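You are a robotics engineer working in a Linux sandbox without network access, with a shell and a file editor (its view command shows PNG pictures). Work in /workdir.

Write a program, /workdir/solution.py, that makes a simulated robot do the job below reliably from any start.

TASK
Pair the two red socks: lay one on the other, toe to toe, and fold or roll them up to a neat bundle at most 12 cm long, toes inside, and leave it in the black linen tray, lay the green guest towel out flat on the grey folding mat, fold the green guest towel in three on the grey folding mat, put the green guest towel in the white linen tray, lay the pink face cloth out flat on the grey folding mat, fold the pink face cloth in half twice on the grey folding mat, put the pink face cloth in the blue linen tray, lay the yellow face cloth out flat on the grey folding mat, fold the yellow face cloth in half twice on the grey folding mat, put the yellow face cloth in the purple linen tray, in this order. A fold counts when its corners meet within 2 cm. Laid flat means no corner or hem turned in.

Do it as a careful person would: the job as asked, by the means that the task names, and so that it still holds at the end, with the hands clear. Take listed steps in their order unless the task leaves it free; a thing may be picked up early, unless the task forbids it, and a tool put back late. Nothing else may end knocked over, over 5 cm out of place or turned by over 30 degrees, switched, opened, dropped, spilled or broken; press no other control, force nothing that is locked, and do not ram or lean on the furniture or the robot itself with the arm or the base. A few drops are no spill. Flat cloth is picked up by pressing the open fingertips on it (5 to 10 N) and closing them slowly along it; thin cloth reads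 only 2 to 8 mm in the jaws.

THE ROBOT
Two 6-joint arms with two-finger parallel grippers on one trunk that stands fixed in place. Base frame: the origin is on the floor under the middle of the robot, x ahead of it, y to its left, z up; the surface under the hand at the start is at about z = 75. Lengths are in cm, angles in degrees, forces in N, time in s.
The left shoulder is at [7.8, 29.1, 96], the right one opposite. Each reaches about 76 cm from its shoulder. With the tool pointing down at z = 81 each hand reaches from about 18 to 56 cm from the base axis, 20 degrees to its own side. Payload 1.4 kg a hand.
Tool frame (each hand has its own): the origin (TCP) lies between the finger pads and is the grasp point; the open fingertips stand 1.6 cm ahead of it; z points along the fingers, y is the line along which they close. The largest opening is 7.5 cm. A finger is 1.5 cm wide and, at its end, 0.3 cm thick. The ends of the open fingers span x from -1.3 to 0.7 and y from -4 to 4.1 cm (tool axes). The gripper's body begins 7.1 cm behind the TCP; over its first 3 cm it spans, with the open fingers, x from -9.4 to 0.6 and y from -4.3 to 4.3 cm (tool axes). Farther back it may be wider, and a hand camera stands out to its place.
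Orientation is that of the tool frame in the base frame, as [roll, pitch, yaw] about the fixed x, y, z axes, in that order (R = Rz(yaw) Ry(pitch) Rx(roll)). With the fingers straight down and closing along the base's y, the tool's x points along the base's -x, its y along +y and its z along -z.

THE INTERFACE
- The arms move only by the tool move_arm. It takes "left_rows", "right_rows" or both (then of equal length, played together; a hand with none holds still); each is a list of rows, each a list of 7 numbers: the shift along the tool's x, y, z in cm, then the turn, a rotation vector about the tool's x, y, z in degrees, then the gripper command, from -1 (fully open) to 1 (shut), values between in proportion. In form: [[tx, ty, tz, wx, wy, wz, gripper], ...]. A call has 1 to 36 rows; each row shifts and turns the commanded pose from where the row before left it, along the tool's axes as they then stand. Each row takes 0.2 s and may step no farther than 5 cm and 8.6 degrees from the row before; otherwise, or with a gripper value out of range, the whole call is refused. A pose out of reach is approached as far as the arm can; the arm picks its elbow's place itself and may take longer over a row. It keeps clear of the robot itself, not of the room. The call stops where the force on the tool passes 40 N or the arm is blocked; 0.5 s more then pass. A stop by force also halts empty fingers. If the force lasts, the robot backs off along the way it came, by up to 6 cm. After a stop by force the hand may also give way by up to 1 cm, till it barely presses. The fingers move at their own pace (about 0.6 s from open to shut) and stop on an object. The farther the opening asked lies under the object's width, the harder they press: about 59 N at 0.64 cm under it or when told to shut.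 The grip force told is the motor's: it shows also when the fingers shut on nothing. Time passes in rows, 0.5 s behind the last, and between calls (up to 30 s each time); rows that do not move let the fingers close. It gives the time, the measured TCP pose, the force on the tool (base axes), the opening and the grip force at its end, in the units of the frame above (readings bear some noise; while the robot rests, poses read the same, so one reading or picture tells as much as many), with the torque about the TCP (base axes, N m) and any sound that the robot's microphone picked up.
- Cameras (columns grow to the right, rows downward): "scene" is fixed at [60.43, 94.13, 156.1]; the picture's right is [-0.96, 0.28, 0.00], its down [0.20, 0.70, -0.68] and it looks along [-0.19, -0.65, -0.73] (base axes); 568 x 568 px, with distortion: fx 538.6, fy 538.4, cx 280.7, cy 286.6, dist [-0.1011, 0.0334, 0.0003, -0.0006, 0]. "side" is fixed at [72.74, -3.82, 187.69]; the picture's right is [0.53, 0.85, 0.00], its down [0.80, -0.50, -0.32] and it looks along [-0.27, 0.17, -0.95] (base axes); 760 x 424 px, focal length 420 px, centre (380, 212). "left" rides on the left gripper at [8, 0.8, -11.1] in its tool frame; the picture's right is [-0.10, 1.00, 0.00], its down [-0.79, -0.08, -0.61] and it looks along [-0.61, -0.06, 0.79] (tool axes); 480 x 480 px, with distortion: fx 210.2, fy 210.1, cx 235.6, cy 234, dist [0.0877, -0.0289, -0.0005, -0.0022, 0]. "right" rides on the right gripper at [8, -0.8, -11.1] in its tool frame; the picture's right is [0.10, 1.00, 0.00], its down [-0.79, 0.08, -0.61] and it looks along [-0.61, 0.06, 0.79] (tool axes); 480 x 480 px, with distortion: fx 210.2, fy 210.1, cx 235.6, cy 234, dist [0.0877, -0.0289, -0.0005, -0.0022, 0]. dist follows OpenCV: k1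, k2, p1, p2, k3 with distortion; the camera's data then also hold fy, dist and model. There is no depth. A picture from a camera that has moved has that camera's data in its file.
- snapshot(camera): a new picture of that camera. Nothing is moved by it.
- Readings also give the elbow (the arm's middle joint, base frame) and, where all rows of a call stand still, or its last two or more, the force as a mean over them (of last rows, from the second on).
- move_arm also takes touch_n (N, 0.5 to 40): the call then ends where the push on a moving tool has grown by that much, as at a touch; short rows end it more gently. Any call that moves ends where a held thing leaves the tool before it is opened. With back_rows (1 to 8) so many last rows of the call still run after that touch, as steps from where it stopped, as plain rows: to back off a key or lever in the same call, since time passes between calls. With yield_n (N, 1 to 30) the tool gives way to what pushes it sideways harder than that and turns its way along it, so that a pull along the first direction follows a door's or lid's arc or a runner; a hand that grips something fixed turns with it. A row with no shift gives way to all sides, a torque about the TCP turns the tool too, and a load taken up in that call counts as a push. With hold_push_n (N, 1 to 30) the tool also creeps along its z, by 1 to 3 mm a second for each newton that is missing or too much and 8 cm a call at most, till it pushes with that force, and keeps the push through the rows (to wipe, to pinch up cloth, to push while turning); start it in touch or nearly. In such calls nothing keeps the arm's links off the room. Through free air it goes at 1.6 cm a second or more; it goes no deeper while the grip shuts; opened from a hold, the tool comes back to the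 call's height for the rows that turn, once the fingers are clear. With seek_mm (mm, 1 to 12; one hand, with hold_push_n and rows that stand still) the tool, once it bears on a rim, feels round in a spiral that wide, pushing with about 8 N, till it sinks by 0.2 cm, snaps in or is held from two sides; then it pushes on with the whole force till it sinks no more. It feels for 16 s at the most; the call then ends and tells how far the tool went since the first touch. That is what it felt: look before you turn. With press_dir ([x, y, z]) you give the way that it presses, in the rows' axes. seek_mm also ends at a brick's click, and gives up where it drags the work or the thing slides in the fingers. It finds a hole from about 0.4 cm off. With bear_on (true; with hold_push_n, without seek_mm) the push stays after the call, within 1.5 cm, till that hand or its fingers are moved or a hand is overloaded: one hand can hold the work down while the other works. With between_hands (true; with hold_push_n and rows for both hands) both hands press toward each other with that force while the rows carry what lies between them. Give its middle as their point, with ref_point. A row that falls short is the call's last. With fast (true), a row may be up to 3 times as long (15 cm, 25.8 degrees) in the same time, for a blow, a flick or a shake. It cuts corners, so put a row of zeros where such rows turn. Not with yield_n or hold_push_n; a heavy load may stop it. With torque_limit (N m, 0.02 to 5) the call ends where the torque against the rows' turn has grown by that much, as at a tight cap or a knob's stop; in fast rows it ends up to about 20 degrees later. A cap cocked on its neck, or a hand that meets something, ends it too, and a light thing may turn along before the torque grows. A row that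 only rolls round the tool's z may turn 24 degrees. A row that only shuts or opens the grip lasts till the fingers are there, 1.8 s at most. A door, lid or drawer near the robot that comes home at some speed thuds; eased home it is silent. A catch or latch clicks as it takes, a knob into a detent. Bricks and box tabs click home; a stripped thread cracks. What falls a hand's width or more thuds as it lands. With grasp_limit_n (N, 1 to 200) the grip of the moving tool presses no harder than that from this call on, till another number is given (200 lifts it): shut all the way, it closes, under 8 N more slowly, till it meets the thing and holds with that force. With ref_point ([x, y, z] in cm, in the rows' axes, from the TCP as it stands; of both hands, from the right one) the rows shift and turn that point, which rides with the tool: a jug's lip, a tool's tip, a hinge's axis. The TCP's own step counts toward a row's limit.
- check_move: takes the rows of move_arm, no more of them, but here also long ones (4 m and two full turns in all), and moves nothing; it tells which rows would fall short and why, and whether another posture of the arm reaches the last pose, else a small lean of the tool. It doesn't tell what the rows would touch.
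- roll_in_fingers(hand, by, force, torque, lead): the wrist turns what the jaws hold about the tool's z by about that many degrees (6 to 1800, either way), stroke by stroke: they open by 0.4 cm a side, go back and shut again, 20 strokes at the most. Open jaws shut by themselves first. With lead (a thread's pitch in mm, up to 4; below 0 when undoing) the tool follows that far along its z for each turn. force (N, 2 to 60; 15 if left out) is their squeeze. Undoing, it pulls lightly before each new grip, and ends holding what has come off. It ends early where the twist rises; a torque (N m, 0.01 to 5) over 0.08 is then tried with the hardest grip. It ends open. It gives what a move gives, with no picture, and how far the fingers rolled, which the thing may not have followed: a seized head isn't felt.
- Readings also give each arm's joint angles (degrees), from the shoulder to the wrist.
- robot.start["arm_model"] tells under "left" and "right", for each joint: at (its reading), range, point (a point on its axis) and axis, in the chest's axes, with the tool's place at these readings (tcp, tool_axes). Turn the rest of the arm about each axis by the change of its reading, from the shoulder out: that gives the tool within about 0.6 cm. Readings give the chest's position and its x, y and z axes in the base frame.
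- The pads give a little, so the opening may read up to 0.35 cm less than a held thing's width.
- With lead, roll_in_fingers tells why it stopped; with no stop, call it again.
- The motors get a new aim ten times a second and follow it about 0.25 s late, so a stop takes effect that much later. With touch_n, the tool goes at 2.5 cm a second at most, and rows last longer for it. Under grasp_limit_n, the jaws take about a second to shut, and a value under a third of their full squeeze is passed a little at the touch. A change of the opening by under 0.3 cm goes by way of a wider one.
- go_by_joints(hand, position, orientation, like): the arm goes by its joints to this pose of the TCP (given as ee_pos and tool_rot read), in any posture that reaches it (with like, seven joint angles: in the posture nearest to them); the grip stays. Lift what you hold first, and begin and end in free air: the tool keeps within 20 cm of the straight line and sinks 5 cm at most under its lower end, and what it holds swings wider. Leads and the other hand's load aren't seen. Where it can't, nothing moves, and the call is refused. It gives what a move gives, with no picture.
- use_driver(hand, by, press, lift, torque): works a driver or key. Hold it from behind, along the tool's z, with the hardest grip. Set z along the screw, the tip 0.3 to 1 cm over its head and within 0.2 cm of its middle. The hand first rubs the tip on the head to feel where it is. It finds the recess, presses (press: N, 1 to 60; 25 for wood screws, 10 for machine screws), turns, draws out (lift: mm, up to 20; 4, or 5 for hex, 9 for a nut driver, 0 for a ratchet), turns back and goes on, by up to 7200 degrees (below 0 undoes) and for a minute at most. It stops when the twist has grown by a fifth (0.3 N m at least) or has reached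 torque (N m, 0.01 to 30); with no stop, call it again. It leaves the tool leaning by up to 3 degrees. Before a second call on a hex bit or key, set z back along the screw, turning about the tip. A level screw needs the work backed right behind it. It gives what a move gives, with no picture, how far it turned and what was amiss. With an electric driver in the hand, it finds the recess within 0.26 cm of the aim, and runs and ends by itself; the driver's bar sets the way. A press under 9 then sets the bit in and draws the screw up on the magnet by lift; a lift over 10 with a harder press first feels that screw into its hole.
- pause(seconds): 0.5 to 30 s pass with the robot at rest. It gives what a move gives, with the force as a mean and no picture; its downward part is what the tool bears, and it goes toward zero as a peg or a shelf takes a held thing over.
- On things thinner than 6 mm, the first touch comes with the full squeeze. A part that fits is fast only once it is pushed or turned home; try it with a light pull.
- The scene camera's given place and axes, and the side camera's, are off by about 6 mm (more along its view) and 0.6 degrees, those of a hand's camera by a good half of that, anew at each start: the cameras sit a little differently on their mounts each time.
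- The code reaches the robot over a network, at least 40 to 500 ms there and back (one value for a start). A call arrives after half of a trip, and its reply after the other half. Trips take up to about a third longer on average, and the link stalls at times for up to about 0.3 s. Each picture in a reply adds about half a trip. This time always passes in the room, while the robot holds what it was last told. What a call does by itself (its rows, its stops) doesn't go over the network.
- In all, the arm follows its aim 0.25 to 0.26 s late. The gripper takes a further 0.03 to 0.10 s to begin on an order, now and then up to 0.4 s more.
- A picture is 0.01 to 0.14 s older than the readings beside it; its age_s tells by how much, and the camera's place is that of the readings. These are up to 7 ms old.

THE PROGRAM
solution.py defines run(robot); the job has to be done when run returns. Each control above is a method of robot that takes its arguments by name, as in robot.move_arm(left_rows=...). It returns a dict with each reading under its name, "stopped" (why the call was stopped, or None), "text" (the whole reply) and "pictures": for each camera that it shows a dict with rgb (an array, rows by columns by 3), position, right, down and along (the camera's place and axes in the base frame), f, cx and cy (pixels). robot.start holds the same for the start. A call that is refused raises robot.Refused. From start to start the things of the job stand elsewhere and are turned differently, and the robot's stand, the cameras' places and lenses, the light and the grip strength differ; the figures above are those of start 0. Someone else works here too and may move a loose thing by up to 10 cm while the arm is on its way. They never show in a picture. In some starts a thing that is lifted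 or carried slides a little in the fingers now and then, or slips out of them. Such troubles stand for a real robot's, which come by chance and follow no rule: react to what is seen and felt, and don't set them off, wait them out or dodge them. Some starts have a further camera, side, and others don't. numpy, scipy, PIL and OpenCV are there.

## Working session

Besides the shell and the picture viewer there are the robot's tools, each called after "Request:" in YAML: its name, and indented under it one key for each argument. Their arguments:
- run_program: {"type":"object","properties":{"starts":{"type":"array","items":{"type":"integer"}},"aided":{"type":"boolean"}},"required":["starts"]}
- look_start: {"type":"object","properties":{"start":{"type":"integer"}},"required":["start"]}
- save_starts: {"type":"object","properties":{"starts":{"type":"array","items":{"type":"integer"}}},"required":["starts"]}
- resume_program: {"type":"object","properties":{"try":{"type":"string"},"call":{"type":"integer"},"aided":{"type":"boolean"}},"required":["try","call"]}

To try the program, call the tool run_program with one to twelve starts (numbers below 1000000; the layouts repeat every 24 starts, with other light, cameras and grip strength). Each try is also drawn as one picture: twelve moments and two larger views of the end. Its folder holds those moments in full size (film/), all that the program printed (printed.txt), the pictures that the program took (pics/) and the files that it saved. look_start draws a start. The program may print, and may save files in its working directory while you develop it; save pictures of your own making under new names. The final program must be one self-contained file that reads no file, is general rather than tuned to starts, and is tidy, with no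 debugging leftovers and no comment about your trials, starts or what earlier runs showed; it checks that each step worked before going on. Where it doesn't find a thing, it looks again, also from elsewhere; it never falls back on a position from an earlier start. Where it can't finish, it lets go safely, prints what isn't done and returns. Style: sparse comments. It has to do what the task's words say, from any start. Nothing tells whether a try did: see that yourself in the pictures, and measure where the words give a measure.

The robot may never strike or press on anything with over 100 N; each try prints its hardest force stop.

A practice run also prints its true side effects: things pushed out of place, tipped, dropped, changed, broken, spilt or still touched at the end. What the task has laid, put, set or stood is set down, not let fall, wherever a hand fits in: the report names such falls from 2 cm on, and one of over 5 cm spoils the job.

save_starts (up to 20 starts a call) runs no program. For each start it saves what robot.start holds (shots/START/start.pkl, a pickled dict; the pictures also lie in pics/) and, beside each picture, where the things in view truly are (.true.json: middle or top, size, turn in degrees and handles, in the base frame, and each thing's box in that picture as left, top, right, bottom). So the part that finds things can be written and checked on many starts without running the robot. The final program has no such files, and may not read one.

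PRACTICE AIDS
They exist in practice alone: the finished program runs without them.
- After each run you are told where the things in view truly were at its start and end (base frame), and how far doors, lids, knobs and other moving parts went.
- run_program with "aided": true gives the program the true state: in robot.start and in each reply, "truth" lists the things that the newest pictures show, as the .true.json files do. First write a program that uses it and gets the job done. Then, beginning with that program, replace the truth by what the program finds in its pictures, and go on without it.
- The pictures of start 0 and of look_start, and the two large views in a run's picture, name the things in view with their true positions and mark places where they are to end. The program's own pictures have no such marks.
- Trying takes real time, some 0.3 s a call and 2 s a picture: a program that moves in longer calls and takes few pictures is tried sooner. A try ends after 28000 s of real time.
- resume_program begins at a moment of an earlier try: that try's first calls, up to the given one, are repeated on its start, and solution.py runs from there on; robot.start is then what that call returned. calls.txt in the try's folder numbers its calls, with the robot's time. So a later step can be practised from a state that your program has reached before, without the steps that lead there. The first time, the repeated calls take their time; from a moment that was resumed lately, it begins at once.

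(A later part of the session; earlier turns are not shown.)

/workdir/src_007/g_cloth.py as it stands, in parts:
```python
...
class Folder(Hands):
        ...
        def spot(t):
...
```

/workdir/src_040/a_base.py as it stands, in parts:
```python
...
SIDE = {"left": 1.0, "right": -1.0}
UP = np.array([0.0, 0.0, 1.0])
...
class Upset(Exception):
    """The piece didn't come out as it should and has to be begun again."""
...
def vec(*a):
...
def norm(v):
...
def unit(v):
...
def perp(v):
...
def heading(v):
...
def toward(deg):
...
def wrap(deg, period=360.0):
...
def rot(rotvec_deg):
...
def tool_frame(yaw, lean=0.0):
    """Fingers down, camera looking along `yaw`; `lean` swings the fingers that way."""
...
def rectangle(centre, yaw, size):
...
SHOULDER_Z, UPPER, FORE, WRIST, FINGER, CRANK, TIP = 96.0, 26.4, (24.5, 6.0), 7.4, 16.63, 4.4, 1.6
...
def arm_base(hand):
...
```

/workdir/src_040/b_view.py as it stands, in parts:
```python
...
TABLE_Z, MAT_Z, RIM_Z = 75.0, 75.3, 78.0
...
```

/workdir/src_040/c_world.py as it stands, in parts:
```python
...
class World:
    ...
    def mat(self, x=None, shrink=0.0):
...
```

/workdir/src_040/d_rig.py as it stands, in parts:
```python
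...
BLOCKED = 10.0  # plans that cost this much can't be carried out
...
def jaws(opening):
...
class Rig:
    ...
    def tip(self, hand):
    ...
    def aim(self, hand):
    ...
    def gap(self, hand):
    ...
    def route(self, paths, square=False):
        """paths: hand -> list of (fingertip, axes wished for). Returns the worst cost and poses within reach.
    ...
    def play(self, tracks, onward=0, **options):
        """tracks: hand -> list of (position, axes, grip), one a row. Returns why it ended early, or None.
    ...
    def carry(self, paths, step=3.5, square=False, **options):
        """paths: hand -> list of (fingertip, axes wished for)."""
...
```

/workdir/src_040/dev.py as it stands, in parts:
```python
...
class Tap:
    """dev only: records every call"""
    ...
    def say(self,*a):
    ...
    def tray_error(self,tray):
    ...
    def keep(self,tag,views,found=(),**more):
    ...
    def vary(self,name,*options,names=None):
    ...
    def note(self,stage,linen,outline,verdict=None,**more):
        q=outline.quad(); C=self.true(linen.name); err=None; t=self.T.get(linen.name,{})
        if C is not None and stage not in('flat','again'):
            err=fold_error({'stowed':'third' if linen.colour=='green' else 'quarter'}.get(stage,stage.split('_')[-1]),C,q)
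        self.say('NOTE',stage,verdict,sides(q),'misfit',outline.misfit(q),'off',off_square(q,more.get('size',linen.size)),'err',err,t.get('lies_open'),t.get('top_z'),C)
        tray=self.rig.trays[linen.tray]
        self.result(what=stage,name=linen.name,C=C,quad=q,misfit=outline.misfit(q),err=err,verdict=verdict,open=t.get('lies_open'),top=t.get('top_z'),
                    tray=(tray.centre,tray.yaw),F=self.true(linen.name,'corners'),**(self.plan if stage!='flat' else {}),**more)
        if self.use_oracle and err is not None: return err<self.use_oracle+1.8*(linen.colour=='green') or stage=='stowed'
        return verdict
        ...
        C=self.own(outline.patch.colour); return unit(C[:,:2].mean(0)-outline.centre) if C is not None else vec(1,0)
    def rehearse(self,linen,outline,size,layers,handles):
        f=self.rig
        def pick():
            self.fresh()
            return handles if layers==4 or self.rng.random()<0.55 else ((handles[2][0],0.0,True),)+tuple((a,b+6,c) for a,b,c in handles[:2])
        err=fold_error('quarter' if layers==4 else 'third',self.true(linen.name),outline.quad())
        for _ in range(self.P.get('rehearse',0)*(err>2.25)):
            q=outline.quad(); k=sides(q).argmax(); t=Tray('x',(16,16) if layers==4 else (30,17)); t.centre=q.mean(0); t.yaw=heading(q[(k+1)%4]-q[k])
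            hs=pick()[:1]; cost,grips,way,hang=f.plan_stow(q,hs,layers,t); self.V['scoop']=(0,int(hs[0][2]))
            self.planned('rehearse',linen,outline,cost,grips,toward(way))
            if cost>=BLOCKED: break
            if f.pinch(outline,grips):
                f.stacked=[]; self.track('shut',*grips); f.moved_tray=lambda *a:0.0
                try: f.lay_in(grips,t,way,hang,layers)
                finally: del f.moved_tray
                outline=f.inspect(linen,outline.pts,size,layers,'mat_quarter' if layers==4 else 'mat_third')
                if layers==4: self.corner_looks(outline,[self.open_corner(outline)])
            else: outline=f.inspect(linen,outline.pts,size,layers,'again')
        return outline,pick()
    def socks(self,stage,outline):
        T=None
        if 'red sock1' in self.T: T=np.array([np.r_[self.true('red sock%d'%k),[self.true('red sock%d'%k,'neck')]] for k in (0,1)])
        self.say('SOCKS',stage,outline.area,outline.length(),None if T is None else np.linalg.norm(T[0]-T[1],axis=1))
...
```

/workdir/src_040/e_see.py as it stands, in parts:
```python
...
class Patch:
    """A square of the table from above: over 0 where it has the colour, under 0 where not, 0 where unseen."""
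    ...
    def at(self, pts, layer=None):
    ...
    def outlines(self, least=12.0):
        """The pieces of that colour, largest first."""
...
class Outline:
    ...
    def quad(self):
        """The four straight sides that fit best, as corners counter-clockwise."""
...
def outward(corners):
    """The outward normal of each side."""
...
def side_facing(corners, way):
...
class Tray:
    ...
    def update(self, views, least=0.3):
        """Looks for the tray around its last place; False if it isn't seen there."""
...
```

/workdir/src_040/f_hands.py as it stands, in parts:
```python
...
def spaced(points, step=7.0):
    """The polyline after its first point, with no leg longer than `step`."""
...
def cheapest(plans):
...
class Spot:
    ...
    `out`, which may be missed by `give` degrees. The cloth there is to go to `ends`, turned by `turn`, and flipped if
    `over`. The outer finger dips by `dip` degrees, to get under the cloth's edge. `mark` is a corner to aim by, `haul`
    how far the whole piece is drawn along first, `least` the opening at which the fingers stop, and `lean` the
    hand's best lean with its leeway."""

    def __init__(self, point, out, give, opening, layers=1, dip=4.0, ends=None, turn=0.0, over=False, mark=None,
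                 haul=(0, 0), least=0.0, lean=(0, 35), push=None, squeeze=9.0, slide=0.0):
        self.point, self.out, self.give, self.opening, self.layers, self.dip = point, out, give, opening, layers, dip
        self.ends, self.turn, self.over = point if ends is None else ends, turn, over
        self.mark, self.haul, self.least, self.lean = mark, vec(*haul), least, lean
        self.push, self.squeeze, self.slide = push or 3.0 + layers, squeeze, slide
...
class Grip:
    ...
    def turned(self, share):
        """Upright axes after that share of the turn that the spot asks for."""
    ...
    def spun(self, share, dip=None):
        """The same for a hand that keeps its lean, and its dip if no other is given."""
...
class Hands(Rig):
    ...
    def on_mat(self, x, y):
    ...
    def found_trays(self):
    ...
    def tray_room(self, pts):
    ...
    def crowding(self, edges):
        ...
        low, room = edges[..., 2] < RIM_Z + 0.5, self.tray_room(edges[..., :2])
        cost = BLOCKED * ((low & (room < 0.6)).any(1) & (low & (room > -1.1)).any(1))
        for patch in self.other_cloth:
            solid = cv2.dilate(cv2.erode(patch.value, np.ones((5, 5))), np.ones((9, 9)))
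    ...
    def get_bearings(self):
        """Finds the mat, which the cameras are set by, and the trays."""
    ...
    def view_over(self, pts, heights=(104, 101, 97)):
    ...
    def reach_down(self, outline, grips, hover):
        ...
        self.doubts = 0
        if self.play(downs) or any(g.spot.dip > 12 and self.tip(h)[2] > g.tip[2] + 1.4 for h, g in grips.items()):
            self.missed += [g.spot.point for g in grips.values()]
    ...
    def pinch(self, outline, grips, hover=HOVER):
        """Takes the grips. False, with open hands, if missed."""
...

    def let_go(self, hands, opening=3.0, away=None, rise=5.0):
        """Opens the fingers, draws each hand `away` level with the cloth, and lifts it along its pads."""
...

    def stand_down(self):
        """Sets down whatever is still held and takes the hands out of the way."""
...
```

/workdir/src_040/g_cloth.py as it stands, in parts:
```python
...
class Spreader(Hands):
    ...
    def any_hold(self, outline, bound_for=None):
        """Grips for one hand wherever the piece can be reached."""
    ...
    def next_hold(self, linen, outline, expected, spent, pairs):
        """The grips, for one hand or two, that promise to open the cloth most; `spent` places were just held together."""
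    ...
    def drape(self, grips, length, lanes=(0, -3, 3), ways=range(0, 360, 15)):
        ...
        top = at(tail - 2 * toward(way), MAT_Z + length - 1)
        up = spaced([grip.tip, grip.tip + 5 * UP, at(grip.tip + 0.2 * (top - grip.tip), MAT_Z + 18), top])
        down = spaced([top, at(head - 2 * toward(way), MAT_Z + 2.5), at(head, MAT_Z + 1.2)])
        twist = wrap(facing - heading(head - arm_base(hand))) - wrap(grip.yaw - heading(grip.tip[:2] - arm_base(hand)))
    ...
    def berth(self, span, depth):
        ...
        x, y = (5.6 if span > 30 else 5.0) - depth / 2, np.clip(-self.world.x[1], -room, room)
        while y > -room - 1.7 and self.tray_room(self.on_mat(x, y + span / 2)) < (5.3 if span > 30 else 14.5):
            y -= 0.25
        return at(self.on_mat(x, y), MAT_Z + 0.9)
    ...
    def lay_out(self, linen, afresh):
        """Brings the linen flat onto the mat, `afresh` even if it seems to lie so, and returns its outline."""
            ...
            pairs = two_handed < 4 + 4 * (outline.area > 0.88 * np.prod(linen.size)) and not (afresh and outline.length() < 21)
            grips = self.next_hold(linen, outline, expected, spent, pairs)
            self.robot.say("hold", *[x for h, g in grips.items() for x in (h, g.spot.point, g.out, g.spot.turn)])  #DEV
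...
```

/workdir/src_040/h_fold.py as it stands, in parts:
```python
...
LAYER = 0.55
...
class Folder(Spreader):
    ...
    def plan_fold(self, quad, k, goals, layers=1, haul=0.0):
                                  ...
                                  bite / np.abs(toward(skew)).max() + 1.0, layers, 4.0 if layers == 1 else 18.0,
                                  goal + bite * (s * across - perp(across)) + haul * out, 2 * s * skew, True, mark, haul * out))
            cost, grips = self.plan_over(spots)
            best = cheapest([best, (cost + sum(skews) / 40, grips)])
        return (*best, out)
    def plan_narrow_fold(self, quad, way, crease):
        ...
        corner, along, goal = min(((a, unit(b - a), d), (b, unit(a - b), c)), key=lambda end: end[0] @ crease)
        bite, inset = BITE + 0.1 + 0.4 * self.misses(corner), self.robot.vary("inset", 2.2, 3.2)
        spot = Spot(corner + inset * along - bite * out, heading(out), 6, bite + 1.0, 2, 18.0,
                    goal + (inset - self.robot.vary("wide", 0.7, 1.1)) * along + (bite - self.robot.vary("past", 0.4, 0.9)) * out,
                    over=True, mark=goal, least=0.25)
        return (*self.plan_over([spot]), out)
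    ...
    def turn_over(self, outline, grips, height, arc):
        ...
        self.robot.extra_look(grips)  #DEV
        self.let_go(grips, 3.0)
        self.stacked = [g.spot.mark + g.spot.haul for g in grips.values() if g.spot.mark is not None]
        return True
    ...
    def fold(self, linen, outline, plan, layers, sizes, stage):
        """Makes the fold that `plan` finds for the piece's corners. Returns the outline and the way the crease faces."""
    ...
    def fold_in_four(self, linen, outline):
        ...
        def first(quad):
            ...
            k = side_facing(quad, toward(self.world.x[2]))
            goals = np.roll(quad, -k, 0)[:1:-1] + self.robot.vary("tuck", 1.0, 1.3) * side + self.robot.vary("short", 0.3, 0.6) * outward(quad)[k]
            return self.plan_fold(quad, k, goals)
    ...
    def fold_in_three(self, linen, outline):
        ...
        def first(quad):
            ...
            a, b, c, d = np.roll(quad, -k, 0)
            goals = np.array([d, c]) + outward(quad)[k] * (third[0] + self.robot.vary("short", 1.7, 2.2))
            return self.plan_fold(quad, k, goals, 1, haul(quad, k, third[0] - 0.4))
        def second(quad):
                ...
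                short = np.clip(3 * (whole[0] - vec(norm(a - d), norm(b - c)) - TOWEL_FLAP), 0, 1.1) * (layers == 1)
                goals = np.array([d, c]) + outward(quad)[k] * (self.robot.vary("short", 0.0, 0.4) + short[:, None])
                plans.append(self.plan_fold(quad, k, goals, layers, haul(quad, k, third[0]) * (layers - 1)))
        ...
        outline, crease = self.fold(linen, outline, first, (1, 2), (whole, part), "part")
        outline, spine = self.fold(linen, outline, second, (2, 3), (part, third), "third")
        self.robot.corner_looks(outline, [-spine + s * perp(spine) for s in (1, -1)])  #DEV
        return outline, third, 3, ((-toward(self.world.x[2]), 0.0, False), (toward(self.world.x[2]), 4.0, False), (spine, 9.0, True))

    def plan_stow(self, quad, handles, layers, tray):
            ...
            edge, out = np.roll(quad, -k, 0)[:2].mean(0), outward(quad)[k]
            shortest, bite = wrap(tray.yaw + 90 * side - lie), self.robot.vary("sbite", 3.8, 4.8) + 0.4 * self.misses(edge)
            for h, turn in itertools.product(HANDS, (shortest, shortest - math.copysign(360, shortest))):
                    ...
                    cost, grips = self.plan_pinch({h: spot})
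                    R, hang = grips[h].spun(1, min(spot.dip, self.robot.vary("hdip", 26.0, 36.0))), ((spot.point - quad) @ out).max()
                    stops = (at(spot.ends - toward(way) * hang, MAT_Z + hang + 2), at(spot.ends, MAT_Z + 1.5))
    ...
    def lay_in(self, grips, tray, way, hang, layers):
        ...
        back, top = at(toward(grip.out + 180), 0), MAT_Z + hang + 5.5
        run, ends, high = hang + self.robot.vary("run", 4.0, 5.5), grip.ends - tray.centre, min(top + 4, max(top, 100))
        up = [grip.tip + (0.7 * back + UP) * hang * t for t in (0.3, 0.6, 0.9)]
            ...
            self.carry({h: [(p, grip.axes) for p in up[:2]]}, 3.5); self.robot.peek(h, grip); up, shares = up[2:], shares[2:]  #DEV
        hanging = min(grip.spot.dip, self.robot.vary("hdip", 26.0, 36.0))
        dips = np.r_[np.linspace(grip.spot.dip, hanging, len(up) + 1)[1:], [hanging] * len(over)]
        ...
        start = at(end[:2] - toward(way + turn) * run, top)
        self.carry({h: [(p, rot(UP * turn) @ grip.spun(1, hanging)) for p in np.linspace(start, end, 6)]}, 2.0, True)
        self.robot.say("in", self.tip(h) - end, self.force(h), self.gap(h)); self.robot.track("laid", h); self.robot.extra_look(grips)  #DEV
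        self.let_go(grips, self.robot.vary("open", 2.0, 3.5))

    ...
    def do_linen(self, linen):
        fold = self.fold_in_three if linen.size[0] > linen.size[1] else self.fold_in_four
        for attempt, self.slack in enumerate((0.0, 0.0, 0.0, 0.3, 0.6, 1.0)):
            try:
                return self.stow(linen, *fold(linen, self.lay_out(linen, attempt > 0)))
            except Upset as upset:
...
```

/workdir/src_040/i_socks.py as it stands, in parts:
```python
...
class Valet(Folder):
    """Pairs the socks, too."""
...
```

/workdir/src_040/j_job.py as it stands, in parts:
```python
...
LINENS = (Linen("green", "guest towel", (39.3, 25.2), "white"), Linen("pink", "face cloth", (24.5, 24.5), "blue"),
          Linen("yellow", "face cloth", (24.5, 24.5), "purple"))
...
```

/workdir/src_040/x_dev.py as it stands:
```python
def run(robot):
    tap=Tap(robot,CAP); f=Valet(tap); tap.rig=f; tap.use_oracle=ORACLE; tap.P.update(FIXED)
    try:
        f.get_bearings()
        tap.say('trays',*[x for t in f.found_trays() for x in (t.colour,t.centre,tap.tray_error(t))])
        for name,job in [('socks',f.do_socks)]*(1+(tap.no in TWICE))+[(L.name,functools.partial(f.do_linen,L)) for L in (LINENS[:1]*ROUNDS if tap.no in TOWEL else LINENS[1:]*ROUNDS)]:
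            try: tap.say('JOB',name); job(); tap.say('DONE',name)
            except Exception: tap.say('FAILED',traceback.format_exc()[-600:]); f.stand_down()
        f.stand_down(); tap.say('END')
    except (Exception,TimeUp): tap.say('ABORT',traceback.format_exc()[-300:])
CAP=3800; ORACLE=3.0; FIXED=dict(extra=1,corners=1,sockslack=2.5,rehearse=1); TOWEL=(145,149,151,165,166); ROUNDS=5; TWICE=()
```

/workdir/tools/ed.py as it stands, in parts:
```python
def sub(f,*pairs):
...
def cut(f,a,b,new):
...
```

```bash
cd /workdir; export OMP_NUM_THREADS=1; cat > /tmp/e5.py <<'E'
exec(open('/workdir/tools/ed.py').read())
sub('f_hands.py',
'''`mark` is a corner to aim by, `haul`
    how far the whole piece is drawn along first, `least` the opening at which the fingers stop, and `lean` the
    hand's best lean with its leeway."""''',
'''`mark` is a corner to aim by, `haul`
    how far the whole piece is drawn along first, `stroke` the way in which the held corner is to point at the end,
    `least` the opening at which the fingers stop, and `lean` the hand's best lean with its leeway."""''',
'haul=(0, 0), least=0.0,','haul=(0, 0), stroke=(0, 0), least=0.0,',
'self.mark, self.haul, self.least, self.lean = mark, vec(*haul), least, lean','self.mark, self.haul, self.stroke, self.least, self.lean = mark, vec(*haul), unit(stroke), least, lean',
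'''        cost = BLOCKED * ((low & (room < 0.6)).any(1) & (low & (room > -1.1)).any(1))
''','''        clear = np.maximum(np.where(low, room, 99).min(1), -0.5 - np.where(low, room, -99).max(1))
        cost = np.interp(clear - 0.3 * min(len(self.missed), 3), (0.55, 0.6, 1.6), (BLOCKED, 2.5, 0))
''',
'any(g.spot.dip > 12 and self.tip(h)[2] > g.tip[2] + 1.4 for h, g in grips.items())','any((g.spot.dip > 12 or g.spot.over) and self.tip(h)[2] > g.tip[2] + 1.4 for h, g in grips.items())')
cut('f_hands.py','    def let_go(','    def stand_down(','''    def let_go(self, hands, opening=3.0, away=None, clear=0.0, pat=0.0):
        """Opens the fingers and lifts each hand along its pads; before, it may stroke the cloth `away`, `clear` above
        where it was, and pat it."""
        paths, grips = {}, {}
        stops = [(0, clear)] * (clear > 0.3) + [(0.5, clear), (1, clear)] + [(1, clear), (1, clear - pat), (1, clear - pat)] * (pat > 0)
        for h in hands:
            (p, R), shift = self.aim(h), at(away[h] if away else (0, 0), 0)
            back = (UP - R[:, 1] * R[2, 1]) / (1 - R[2, 1] ** 2)
            paths[h] = [(p + TIP * R[:, 2] + shift * a + back * b, R) for a, b in stops + [(1, clear + z) for z in (0.4, 1.5, 3.2, 5)]]
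            grips[h] = min(self.grip[h], jaws(opening + self.gap(h) * (self.grip[h] > 0.85)))
        ways = self.route(paths)[1]
        self.play({h: [(*pose, grips[h]) for pose in [self.aim(h)] * 2 + ways[h]] for h in hands}, onward=2)

''')
sub('g_cloth.py',
'''        up = spaced([grip.tip, grip.tip + 5 * UP, at(grip.tip + 0.2 * (top - grip.tip), MAT_Z + 18), top])
''','''        up = [grip.tip + 5 * UP, at(grip.tip + 0.2 * (top - grip.tip), MAT_Z + 18)]
        if self.tray_room(grip.tip[:2]) < 1:
            up = [at(grip.tip, top[2] + 4), top + 4 * UP]
        up = spaced([grip.tip, *up, top])
''',
'''        while y > -room - 1.7 and self.tray_room(self.on_mat(x, y + span / 2)) < (5.3 if span > 30 else 14.5):
''','''        more = 0.9 * (self.world.x[1] < 0)
        while y > -room - 1.7 - more and self.tray_room(self.on_mat(x, y + span / 2)) < (5.3 + more if span > 30 else 14.5):
''',
'''            grips = self.next_hold(linen, outline, expected, spent, pairs)''','''            grips = self.next_hold(linen, outline, expected, spent, pairs and self.tray_room(outline.centre) > 0)''')
sub('h_fold.py',
'2 * s * skew, True, mark, haul * out))','2 * s * skew, True, mark, haul * out,\n                                  1.4 * perp(across) - s * across))',
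'best = cheapest([best, (cost + sum(skews) / 40, grips)])','best = cheapest([best, (cost + sum(skews) / 40 + (max(skews) > 70), grips)])',
'self.robot.vary("inset", 2.2, 3.2)','self.robot.vary("inset", 2.7)',
'self.robot.vary("wide", 0.7, 1.1)','self.robot.vary("wide", 0.6)',
'self.robot.vary("past", 0.4, 0.9)','self.robot.vary("past", 0.5)',
'over=True, mark=goal, least=0.25)','over=True, mark=goal, stroke=-1.4 * out - along, least=0.25)',
'''        self.let_go(grips, 3.0)
''','''        comb, layers = self.robot.vary("comb", 2.6, 4.0), next(iter(grips.values())).spot.layers
        self.let_go(grips, 2.6, {h: comb * g.spot.stroke for h, g in grips.items()}, LAYER * (layers - 1) + 0.1, self.robot.vary("pat", 0.0, 1.1))
''',
'''self.robot.vary("tuck", 1.0, 1.3) * side + self.robot.vary("short", 0.3, 0.6) * outward(quad)[k]''',
'''self.robot.vary("tuck", 1.15) * side + (self.robot.vary("short", 0.8) + self.robot.vary("asym", -0.3, 0.3) * vec(-1, 1)[:, None]) * outward(quad)[k]''',
'self.robot.vary("short", 1.7, 2.2)','self.robot.vary("short", 2.2)',
'''        outline, spine = self.fold(linen, outline, second, (2, 3), (part, third), "third")''','''        self.robot.flap_looks(outline, crease)  #DEV
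        outline, spine = self.fold(linen, outline, second, (2, 3), (part, third), "third")''',
'self.robot.vary("short", 0.0, 0.4)','self.robot.vary("short", 0.4)',
', (toward(self.world.x[2]), 4.0, False), (spine, 9.0, True))',', (toward(self.world.x[2]), 4.0, False), (-spine, 9.0, False))',
'self.robot.vary("sbite", 3.8, 4.8)','self.robot.vary("sbite", 4.3)',
'min(spot.dip, self.robot.vary("hdip", 26.0, 36.0))','min(spot.dip, self.robot.vary("hdip", 4.0, 15.0))',
'self.robot.vary("run", 4.0, 5.5)','self.robot.vary("run", 4.0)',
'hanging = min(grip.spot.dip, self.robot.vary("hdip", 26.0, 36.0))','hanging, landed = np.minimum(grip.spot.dip, (self.robot.vary("hdip", 4.0, 15.0) if hang > 6 else 30, self.robot.vary("landed", 18.0, 32.0)))',
'''        self.carry({h: [(p, rot(UP * turn) @ grip.spun(1, hanging)) for p in np.linspace(start, end, 6)]}, 2.0, True)''',
'''        dips = np.interp(np.arange(6), (3, 5), (hanging, max(hanging, landed)))
        self.carry({h: [(p, rot(UP * turn) @ grip.spun(1, dip)) for p, dip in zip(np.linspace(start, end, 6), dips)]}, 2.0, True)''',
'self.robot.vary("open", 2.0, 3.5)','self.robot.vary("open", 2.8)',
'for attempt, self.slack in enumerate((0.0, 0.0, 0.0, 0.3, 0.6, 1.0)):','for attempt, self.slack in enumerate((0.0,) * 12):',
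'lay_out(linen, attempt > 0)','lay_out(linen, attempt > 0)')
cut('dev.py','    def rehearse(','    def socks(','''    def flap_looks(self,outline,crease):
        q=outline.quad(); a,b,c,d=np.roll(q,-side_facing(q,crease),0)
        q=np.array([a,b,b+unit(c-b)*(38.7-norm(c-b)),a+unit(d-a)*(38.7-norm(d-a))])
        for k in (2,3):
            v=self.rig.view_over(rectangle(q[k]+3*unit(q.mean(0)-q[k]),0,(3,3)),(90,93,87)); self.keep('corner',[v],[outline],quad=q,corner=k)
    def rehearse(self,linen,outline,size,layers,handles):
        self.stows=getattr(self,'stows',0)+1
        if layers==3 and (self.stows+self.no)%3: raise Upset('dev: skip stow')
        return outline,handles
    def drop_socks(self):
        f=self.rig
        for turn in range(5):
            v=f.view_over(f.world.mat(shrink=2)); ps=[o for o in Patch([v],'red',f.on_mat(0,0),30).outlines(40)]
            if not ps: return
            o=ps[0]; grips=f.any_hold(o)
            if f.pinch(o,grips):
                (h,g),=grips.items(); az=heading(g.tip[:2]-arm_base(h)); pts=[(at(g.tip,106),g.turned(0))]
                for a in np.linspace(az,(118+8*turn)*SIDE[h],8): pts.append((at(arm_base(h)+toward(a)*(36+4*turn),106),tool_frame(a+0.5*wrap(g.yaw-az))))
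                f.carry({h:pts},4.5); f.let_go(grips,7.0)
''')
sub('dev.py',"return err<self.use_oracle+1.8*(linen.colour=='green') or stage=='stowed'","return err<self.use_oracle+1.8*(linen.colour=='green') or stage=='stowed'")
open('/workdir/src/x_dev.py','w').write('''def run(robot):
    tap=Tap(robot,CAP); f=Valet(tap); tap.rig=f; tap.use_oracle=ORACLE; tap.P.update(FIXED)
    try:
        f.get_bearings()
        tap.say('trays',*[x for t in f.found_trays() for x in (t.colour,t.centre,tap.tray_error(t))])
        for name,job in [('socks',tap.drop_socks)]+[(L.name,functools.partial(f.do_linen,L)) for L in (LINENS[:1]*ROUNDS if tap.no in TOWEL else LINENS[1:]*ROUNDS)]:
            try: tap.say('JOB',name); job(); tap.say('DONE',name)
            except Exception: tap.say('FAILED',traceback.format_exc()[-600:]); f.stand_down()
        f.stand_down(); tap.say('END')
    except (Exception,TimeUp): tap.say('ABORT',traceback.format_exc()[-300:])
CAP=3400; ORACLE=3.0; FIXED=dict(extra=1,corners=1); TOWEL=(168,169,172,173,170,175,180); ROUNDS=5
''')
E
python3 /tmp/e5.py && ./mk.sh && sed -n '/def plan_fold/,/return (\*best/p' src/h_fold.py; ls shots | tr '\n' ' '
```

```text
    def plan_fold(self, quad, k, goals, layers=1, haul=0.0):
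        """Cost, grips and outward heading for laying the corners of side k on their goals, after a haul toward that side."""
        (a, b, c, d), out, across = np.roll(quad, -k, 0), outward(quad)[k], unit(goals[1] - goals[0])
        best = (9 * BLOCKED, None)
        for skews in sorted(itertools.product(SKEWS, repeat=2), key=sum):
            if sum(skews) / 40 >= best[0]:
                break
            spots = []
            for s, corner, goal, mark, skew in zip((1, -1), (a, b), goals, (d, c), skews):
                bite = BITE + 0.4 * self.misses(corner)
                spots.append(Spot(corner + bite * (s * unit(b - a) - out), heading(out) - s * skew, 6,
                                  bite / np.abs(toward(skew)).max() + 1.0, layers, 4.0 if layers == 1 else 18.0,
                                  goal + bite * (s * across - perp(across)) + haul * out, 2 * s * skew, True, mark, haul * out,
                                  1.4 * perp(across) - s * across))
            cost, grips = self.plan_over(spots)
            best = cheapest([best, (cost + sum(skews) / 40 + (max(skews) > 70), grips)])
        return (*best, out)
0 1 10 11 12 13 14 15 16 17 18 19 2 20 21 22 23 24 25 26 27 28 29 3 30 31 32 33 34 35 36 37 38 39 4 40 41 42 43 44 45 46 47 5 54 55 56 6 61 62 63 7 72 73 75 76 77 8 81 9 
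```

```bash
cd /workdir && ls && wc -l src/*.py && cat mk.sh build.sh && cat src/x_dev.py
```

```text
build.sh
mk.sh
mkx.sh
pics
runs
shots
solution.py
src
src_007
src_009
src_012
src_019
src_029
src_031
src_040
start0
states
tools
view
   159 src/a_base.py
   123 src/b_view.py
   109 src/c_world.py
   251 src/d_rig.py
   144 src/dev.py
   227 src/e_see.py
   309 src/f_hands.py
   186 src/g_cloth.py
   264 src/h_fold.py
   162 src/i_socks.py
    19 src/j_job.py
    19 src/x_base.py
    11 src/x_dev.py
    70 src/x_e1.py
   100 src/x_e2.py
    31 src/x_map.py
    30 src/x_map2.py
    83 src/x_prim.py
    19 src/x_res.py
     1 src/x_states.py
     7 src/x_t.py
  2324 total
#!/bin/bash
/workdir/build.sh a_base b_view c_world d_rig e_see f_hands g_cloth h_fold i_socks j_job dev ${1:-x_dev}
#!/bin/bash
cd /workdir/src; out=/workdir/solution.py; : > $out
for f in "$@"; do cat $f.py >> $out; printf '\n\n' >> $out; done
python3 -c "import ast;ast.parse(open('$out').read())"
def run(robot):
    tap=Tap(robot,CAP); f=Valet(tap); tap.rig=f; tap.use_oracle=ORACLE; tap.P.update(FIXED)
    try:
        f.get_bearings()
        tap.say('trays',*[x for t in f.found_trays() for x in (t.colour,t.centre,tap.tray_error(t))])
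        for name,job in [('socks',tap.drop_socks)]+[(L.name,functools.partial(f.do_linen,L)) for L in (LINENS[:1]*ROUNDS if tap.no in TOWEL else LINENS[1:]*ROUNDS)]:
            try: tap.say('JOB',name); job(); tap.say('DONE',name)
            except Exception: tap.say('FAILED',traceback.format_exc()[-600:]); f.stand_down()
        f.stand_down(); tap.say('END')
    except (Exception,TimeUp): tap.say('ABORT',traceback.format_exc()[-300:])
CAP=3400; ORACLE=3.0; FIXED=dict(extra=1,corners=1); TOWEL=(168,169,172,173,170,175,180); ROUNDS=5
```

```bash
cd /workdir && cat src/h_fold.py
```

```text
# ---------------------------------------------------------------- folding and putting away

BITE = 2.6  # from the cloth's edge to the inner finger
LAYER = 0.55
SKEWS = (10, 30, 45, 60, 75)  # how far from square to the edge the fingers may close on a corner
TOWEL_FLAP = 12.3  # by how much the first fold should shorten the towel
HAUL_Z, HAUL_SLACK = 12.0, 4.9  # a towel hauled at this height trails by that much


def arcs(grips, height, arc, count=9):
    """For each grip the way over to where it ends, `height` above the mat."""
    paths = {}
    for h, g in grips.items():
        start = g.tip + at(g.spot.haul, 0)
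        way = at(g.ends, MAT_Z + height) - start
        paths[h] = [(start + way * (1 - math.cos(t)) / 2 + UP * arc * norm(way) / 2 * math.sin(t), g.turned(t / math.pi))
                    for t in np.linspace(0, math.pi, count + 1)[1:]]
        if norm(g.spot.haul):
            lifts = [(g.tip + UP * 7 + at(unit(way) * 2.5, 0), 0), (start + UP * HAUL_Z + at(unit(way) * HAUL_SLACK, 0), 0),
                     (start + UP * 7.5 + at(unit(way) * 3.2, 0), 0.15)]
            paths[h][:count // 3 - 1] = [(p, g.turned(t)) for p, t in lifts]
    return paths


def corner_facing(quad, way):
    return int((quad @ way).argmax())


class Folder(Spreader):
    """Folds linen and lays it into its tray."""

    def plan_over(self, spots):
        """Cost and grips for turning these spots over, with either hand at each."""
        plans = []
        for hands in (HANDS, HANDS[::-1]):
            cost, grips = self.plan_pinch(dict(zip(hands, spots)))
            plans.append((cost if cost >= BLOCKED else cost + self.route(arcs(grips, 1.2, 0.6, 3))[0], grips))
        return cheapest(plans)

    def plan_fold(self, quad, k, goals, layers=1, haul=0.0):
        """Cost, grips and outward heading for laying the corners of side k on their goals, after a haul toward that side."""
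        (a, b, c, d), out, across = np.roll(quad, -k, 0), outward(quad)[k], unit(goals[1] - goals[0])
        best = (9 * BLOCKED, None)
        for skews in sorted(itertools.product(SKEWS, repeat=2), key=sum):
            if sum(skews) / 40 >= best[0]:
                break
            spots = []
            for s, corner, goal, mark, skew in zip((1, -1), (a, b), goals, (d, c), skews):
                bite = BITE + 0.4 * self.misses(corner)
                spots.append(Spot(corner + bite * (s * unit(b - a) - out), heading(out) - s * skew, 6,
                                  bite / np.abs(toward(skew)).max() + 1.0, layers, 4.0 if layers == 1 else 18.0,
                                  goal + bite * (s * across - perp(across)) + haul * out, 2 * s * skew, True, mark, haul * out,
                                  1.4 * perp(across) - s * across))
            cost, grips = self.plan_over(spots)
            best = cheapest([best, (cost + sum(skews) / 40 + (max(skews) > 70), grips)])
        return (*best, out)

    def plan_narrow_fold(self, quad, way, crease):
        """The same for one hand and the short, double side that faces `way`; it is taken near its open corner."""
        k = side_facing(quad, way)
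        (a, b, c, d), out = np.roll(quad, -k, 0), outward(quad)[k]
        corner, along, goal = min(((a, unit(b - a), d), (b, unit(a - b), c)), key=lambda end: end[0] @ crease)
        bite, inset = BITE + 0.1 + 0.4 * self.misses(corner), self.robot.vary("inset", 2.7)
        spot = Spot(corner + inset * along - bite * out, heading(out), 6, bite + 1.0, 2, 18.0,
                    goal + (inset - self.robot.vary("wide", 0.6)) * along + (bite - self.robot.vary("past", 0.5)) * out,
                    over=True, mark=goal, stroke=-1.4 * out - along, least=0.25)
        return (*self.plan_over([spot]), out)

    def drift(self, outline, grips):
        """How far the cloth under each hand's goal has been dragged, seen with the flap in the air."""
        cameras = list(grips) + ["scene"] * any(norm(g.spot.haul) > 0 for g in grips.values())
        views, shifts = [self.look(name, **({"own": False} if name in HANDS else {})) for name in cameras], {}
        for h, g in grips.items():
            close = Patch(views if len(views) > len(grips) else views[cameras.index(h):][:1], outline.patch.colour,
                          g.spot.mark + g.spot.haul, 6, outline.patch.z)
            close.origin = close.origin - g.spot.haul
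            shift, off = outline.patch.shift_to(close, g.spot.mark, 3.5 + 1.5 * (norm(g.spot.haul) > 0))
            self.robot.say("drift", h, shift, off, close.seen.mean())  #DEV
            if off < 0.08 and close.at(rectangle(g.spot.mark, 0, (3, 3)), close.seen.astype(np.float32)).min() > 0.5:
                shifts[h] = shift
        self.robot.keep("drift", views); self.robot.drifted(outline, grips, shifts)  #DEV
        return {h: at(shifts.get(h, next(iter(shifts.values()), (0, 0))), 0) for h in grips}

    def turn_over(self, outline, grips, height, arc):
        if not self.pinch(outline, grips):
            return False
        paths = arcs(grips, height, arc)
        if all(g.spot.mark is not None for g in grips.values()):
            self.carry({h: path[:-3] for h, path in paths.items()}, 2.5)
            paths = {h: [(p + shift, R) for p, R in paths[h][-3:]] for h, shift in self.drift(outline, grips).items()}
        self.carry(paths, 2.5)
        self.robot.say("over", *[x for h in grips for x in (self.tip(h) - paths[h][-1][0], self.force(h), self.gap(h))]); self.robot.ended(outline, grips)  #DEV
        self.robot.extra_look(grips)  #DEV
        comb, layers = self.robot.vary("comb", 2.6, 4.0), next(iter(grips.values())).spot.layers
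        self.let_go(grips, 2.6, {h: comb * g.spot.stroke for h, g in grips.items()}, LAYER * (layers - 1) + 0.1, self.robot.vary("pat", 0.0, 1.1))
        self.stacked = [g.spot.mark + g.spot.haul for g in grips.values() if g.spot.mark is not None]
        return True

    def inspect(self, linen, around, size, layers, stage):
        """The piece's outline, if it is a neat rectangle of that size."""
        outline = self.survey(linen.colour, around, CLOTH_Z + 0.25 * (layers - 1))[0]
        quad = outline.quad()
        neat = outline.misfit(quad) < 1.2 + self.slack and off_square(quad, size) < 1.8 + self.slack
        neat = self.robot.note(stage, linen, outline, neat, size=size)  #DEV
        if not neat:
            raise Upset(f"the {linen.name} lies askew")
        return outline

    def fold(self, linen, outline, plan, layers, sizes, stage):
        """Makes the fold that `plan` finds for the piece's corners. Returns the outline and the way the crease faces."""
        self.robot.fresh()  #DEV
        for _ in range(4):
            cost, grips, crease = plan(outline.quad())
            self.robot.planned(stage, linen, outline, cost, grips, crease)  #DEV
            if cost >= BLOCKED:
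                break
            if self.turn_over(outline, grips, 0.75 + LAYER * layers[0], 0.55 + 0.05 * (len(grips) == 1)):
                middle = np.mean([g.ends for g in grips.values()], 0)
                hauled = outline.pts + next(iter(grips.values())).spot.haul
                return self.inspect(linen, hauled[(hauled - middle) @ crease < 11], sizes[1], layers[1], stage), crease
            outline = self.inspect(linen, outline.pts, sizes[0], layers[0], "again")
        raise Upset(f"can't get hold of the {linen.name}")

    def fold_in_four(self, linen, outline):
        """Returns the outline, its size and layers, and the ways that the sides face by which it may be lifted, with a cost."""
        whole, half, quarter = (np.divide(linen.size, parts) for parts in ((1, 1), (1, 2), (2, 2)))
        side = toward(self.world.x[2] - 90)

        def first(quad):
            # set off toward the side that stays put, the top layer comes out even when it has gone round the second fold
            k = side_facing(quad, toward(self.world.x[2]))
            goals = np.roll(quad, -k, 0)[:1:-1] + self.robot.vary("tuck", 1.15) * side + (self.robot.vary("short", 0.8) + self.robot.vary("asym", -0.3, 0.3) * vec(-1, 1)[:, None]) * outward(quad)[k]
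            return self.plan_fold(quad, k, goals)

        def second(quad):
            plans = [self.plan_narrow_fold(quad, s * side, crease) for s in (-1, 1)]
            return plans[0] if plans[0][0] < BLOCKED else plans[1]

        outline, crease = self.fold(linen, outline, first, (1, 2), (whole, half), "half")
        self.robot.corner_looks(outline, [-crease + s * side for s in (1, -1)])  #DEV
        outline, spine = self.fold(linen, outline, second, (2, 4), (half, quarter), "quarter")
        self.robot.corner_looks(outline, [-crease - spine])  #DEV
        return outline, quarter, 4, ((spine, 0.0, True), (-spine, 5.0, False), (crease, 6.0, False))

    def fold_in_three(self, linen, outline):
        whole, part, third = (np.multiply(linen.size, (share, 1)) for share in (1, 2 / 3, 1 / 3))
        inward = toward(self.world.x[2] - math.copysign(90, self.world.x[1]))

        def haul(quad, k, flap):
            """How far to draw the towel in for both hands to reach its outer end, with the crease still on the mat."""
            ends = (quad - self.on_mat(0, 0)) @ inward
            return min(max(np.abs(quad[:, 1]).max() - 17, 4.0), MAT_SIZE[1] / 2 - 2 - (ends.max() - flap))

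        def first(quad):
            k = side_facing(quad, inward)
            a, b, c, d = np.roll(quad, -k, 0)
            goals = np.array([d, c]) + outward(quad)[k] * (third[0] + self.robot.vary("short", 2.2))
            return self.plan_fold(quad, k, goals, 1, haul(quad, k, third[0] - 0.4))

        def second(quad):
            plans = []
            for layers, way in ((1, -crease), (2, crease)):
                k = side_facing(quad, way)
                a, b, c, d = np.roll(quad, -k, 0)
                # the longer the first flap, the farther out the second crease, so that it doesn't catch the flap's end
                short = np.clip(3 * (whole[0] - vec(norm(a - d), norm(b - c)) - TOWEL_FLAP), 0, 1.1) * (layers == 1)
                goals = np.array([d, c]) + outward(quad)[k] * (self.robot.vary("short", 0.4) + short[:, None])
                plans.append(self.plan_fold(quad, k, goals, layers, haul(quad, k, third[0]) * (layers - 1)))
                if plans[-1][0] < BLOCKED:
                    break
            return plans[-1]

        outline, crease = self.fold(linen, outline, first, (1, 2), (whole, part), "part")
        self.robot.flap_looks(outline, crease)  #DEV
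        outline, spine = self.fold(linen, outline, second, (2, 3), (part, third), "third")
        self.robot.corner_looks(outline, [-spine + s * perp(spine) for s in (1, -1)])  #DEV
        return outline, third, 3, ((-toward(self.world.x[2]), 0.0, False), (toward(self.world.x[2]), 4.0, False), (-spine, 9.0, False))

    def plan_stow(self, quad, handles, layers, tray):
        """Cost, grips, the heading along which to lay the piece into the tray, and how much of it hangs."""
        plans, k = [], sides(quad).argmax()
        lie = heading(quad[(k + 1) % 4] - quad[k] + quad[(k + 2) % 4] - quad[(k + 3) % 4])
        for (facing, penalty, closed), side in itertools.product(handles, range(0, 4, 1 + (tray.size[0] > tray.size[1]))):
            k = side_facing(quad, facing)
            edge, out = np.roll(quad, -k, 0)[:2].mean(0), outward(quad)[k]
            shortest, bite = wrap(tray.yaw + 90 * side - lie), self.robot.vary("sbite", 4.3) + 0.4 * self.misses(edge)
            for h, turn in itertools.product(HANDS, (shortest, shortest - math.copysign(360, shortest))):
                spot = Spot(edge - bite * out, heading(out), 8, bite + 1.0, layers, self.robot.vary("sdip", 13.0, 20.0), turn=turn, lean=(0, 15), least=0.25)
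                if closed:
                    spot = Spot(spot.point, spot.out, 8, 4.6, layers, 40.0, turn=turn, lean=(0, 20), push=4.0, slide=bite - 1.3)
                way = heading(out) + turn
                spot.ends = tray.centre + rot([0, 0, turn])[:2, :2] @ (spot.point - quad.mean(0)) + self.robot.vary("ahead", 0.3) * toward(way)
                if abs(turn) < 230 and norm(spot.ends - arm_base(h)) < 70 and all(penalty < plan[0] for plan in plans):
                    cost, grips = self.plan_pinch({h: spot})
                    R, hang = grips[h].spun(1, min(spot.dip, self.robot.vary("hdip", 4.0, 15.0))), ((spot.point - quad) @ out).max()
                    stops = (at(spot.ends - toward(way) * hang, MAT_Z + hang + 2), at(spot.ends, MAT_Z + 1.5))
                    cost += sum(self.route({h: [(p, R)]}, True)[0] for p in stops)
                    plans.append((cost + penalty + abs(turn) / 180, grips, way, hang))
        return cheapest(plans + [(99.0, None, 0.0, 0.0)])

    def moved_tray(self, hand, tray):
        """How far the tray has been turned, if it was moved, judged from the hand that hovers over it and the fixed camera."""
        centre, yaw = tray.centre, tray.yaw
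        views = [self.look(hand), self.look("scene")]
        seen = tray.update(views)
        self.robot.keep("recheck", views); self.robot.say("recheck", seen, tray.centre - centre, self.robot.tray_error(tray))  #DEV
        if not seen or norm(tray.centre - centre) < 2.5:
            tray.centre, tray.yaw = centre, yaw
        return wrap(tray.yaw - yaw, 90)

    def lay_in(self, grips, tray, way, hang, layers):
        """Peels the piece off the mat, carries it hanging and lays it into the tray, trailing."""
        (h, grip), = grips.items()
        back, top = at(toward(grip.out + 180), 0), MAT_Z + hang + 5.5
        run, ends, high = hang + self.robot.vary("run", 4.0), grip.ends - tray.centre, min(top + 4, max(top, 100))
        up = [grip.tip + (0.7 * back + UP) * hang * t for t in (0.3, 0.6, 0.9)]
        over = spaced([up[-1], at(up[-1], high), at(grip.ends - toward(way) * run, high)])
        shares = np.r_[[0] * len(up), np.linspace(0, 1, len(over))]
        if self.robot.P.get("peek") and self.robot.plan:  #DEV
            self.carry({h: [(p, grip.axes) for p in up[:2]]}, 3.5); self.robot.peek(h, grip); up, shares = up[2:], shares[2:]  #DEV
        hanging, landed = np.minimum(grip.spot.dip, (self.robot.vary("hdip", 4.0, 15.0) if hang > 6 else 30, self.robot.vary("landed", 18.0, 32.0)))
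        dips = np.r_[np.linspace(grip.spot.dip, hanging, len(up) + 1)[1:], [hanging] * len(over)]
        self.carry({h: [(p, grip.spun(t, dip)) for p, t, dip in zip(up + over, shares, dips)]}, 3.5, True)
        turn = self.moved_tray(h, tray)
        self.robot.track("hang", h)  #DEV
        end = at(tray.centre, MAT_Z + 0.6 + 0.25 * layers) + rot(UP * turn) @ at(ends, 0)
        start = at(end[:2] - toward(way + turn) * run, top)
        dips = np.interp(np.arange(6), (3, 5), (hanging, max(hanging, landed)))
        self.carry({h: [(p, rot(UP * turn) @ grip.spun(1, dip)) for p, dip in zip(np.linspace(start, end, 6), dips)]}, 2.0, True)
        self.robot.say("in", self.tip(h) - end, self.force(h), self.gap(h)); self.robot.track("laid", h); self.robot.extra_look(grips)  #DEV
        self.let_go(grips, self.robot.vary("open", 2.8))

    def stow(self, linen, outline, size, layers, handles):
        outline, handles = self.robot.rehearse(linen, outline, size, layers, handles)  #DEV
        tray = self.find_tray(linen.tray)
        self.robot.fresh()  #DEV
        for _ in range(4):
            cost, grips, way, hang = self.plan_stow(outline.quad(), handles, layers, tray)
            self.robot.planned("stow", linen, outline, cost, grips, toward(way))  #DEV
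            if cost >= 2 * BLOCKED:
                raise Failed(f"can't bring the {linen.name} to the {linen.tray} linen tray")
            self.robot.say("handle", *[x for g in grips.values() for x in (g.out, g.spot.dip, g.spot.turn)])  #DEV
            if self.pinch(outline, grips):
                self.stacked = []
                self.robot.track("shut", *grips); self.robot.extra_look(grips)  #DEV
                self.lay_in(grips, tray, way, hang, layers)
                outline = self.inspect(linen, tray.corners(), size, layers, "stowed")
                self.robot.track("stowed", *grips); self.robot.say("placed", (outline.centre - tray.centre) @ toward(way), (outline.centre - tray.centre) @ toward(way + 90), tray.beyond(outline.pts).max())  #DEV
                self.robot.corner_looks(outline, [toward(way + a) for a in (45, -45)] if layers == 3 else [self.robot.open_corner(outline)])  #DEV
                if tray.beyond(outline.pts).max() < 1.0 + self.slack:
                    return
                break
            outline = self.inspect(linen, outline.pts, size, layers, "again")
        raise Upset(f"the {linen.name} isn't in its tray")

    def do_linen(self, linen):
        fold = self.fold_in_three if linen.size[0] > linen.size[1] else self.fold_in_four
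        for attempt, self.slack in enumerate((0.0,) * 12):
            try:
                return self.stow(linen, *fold(linen, self.lay_out(linen, attempt > 0)))
            except Upset as upset:
                self.robot.say("UPSET", upset)  #DEV
                self.stand_down()
        raise Failed(f"the {linen.name} won't fold neatly")
```

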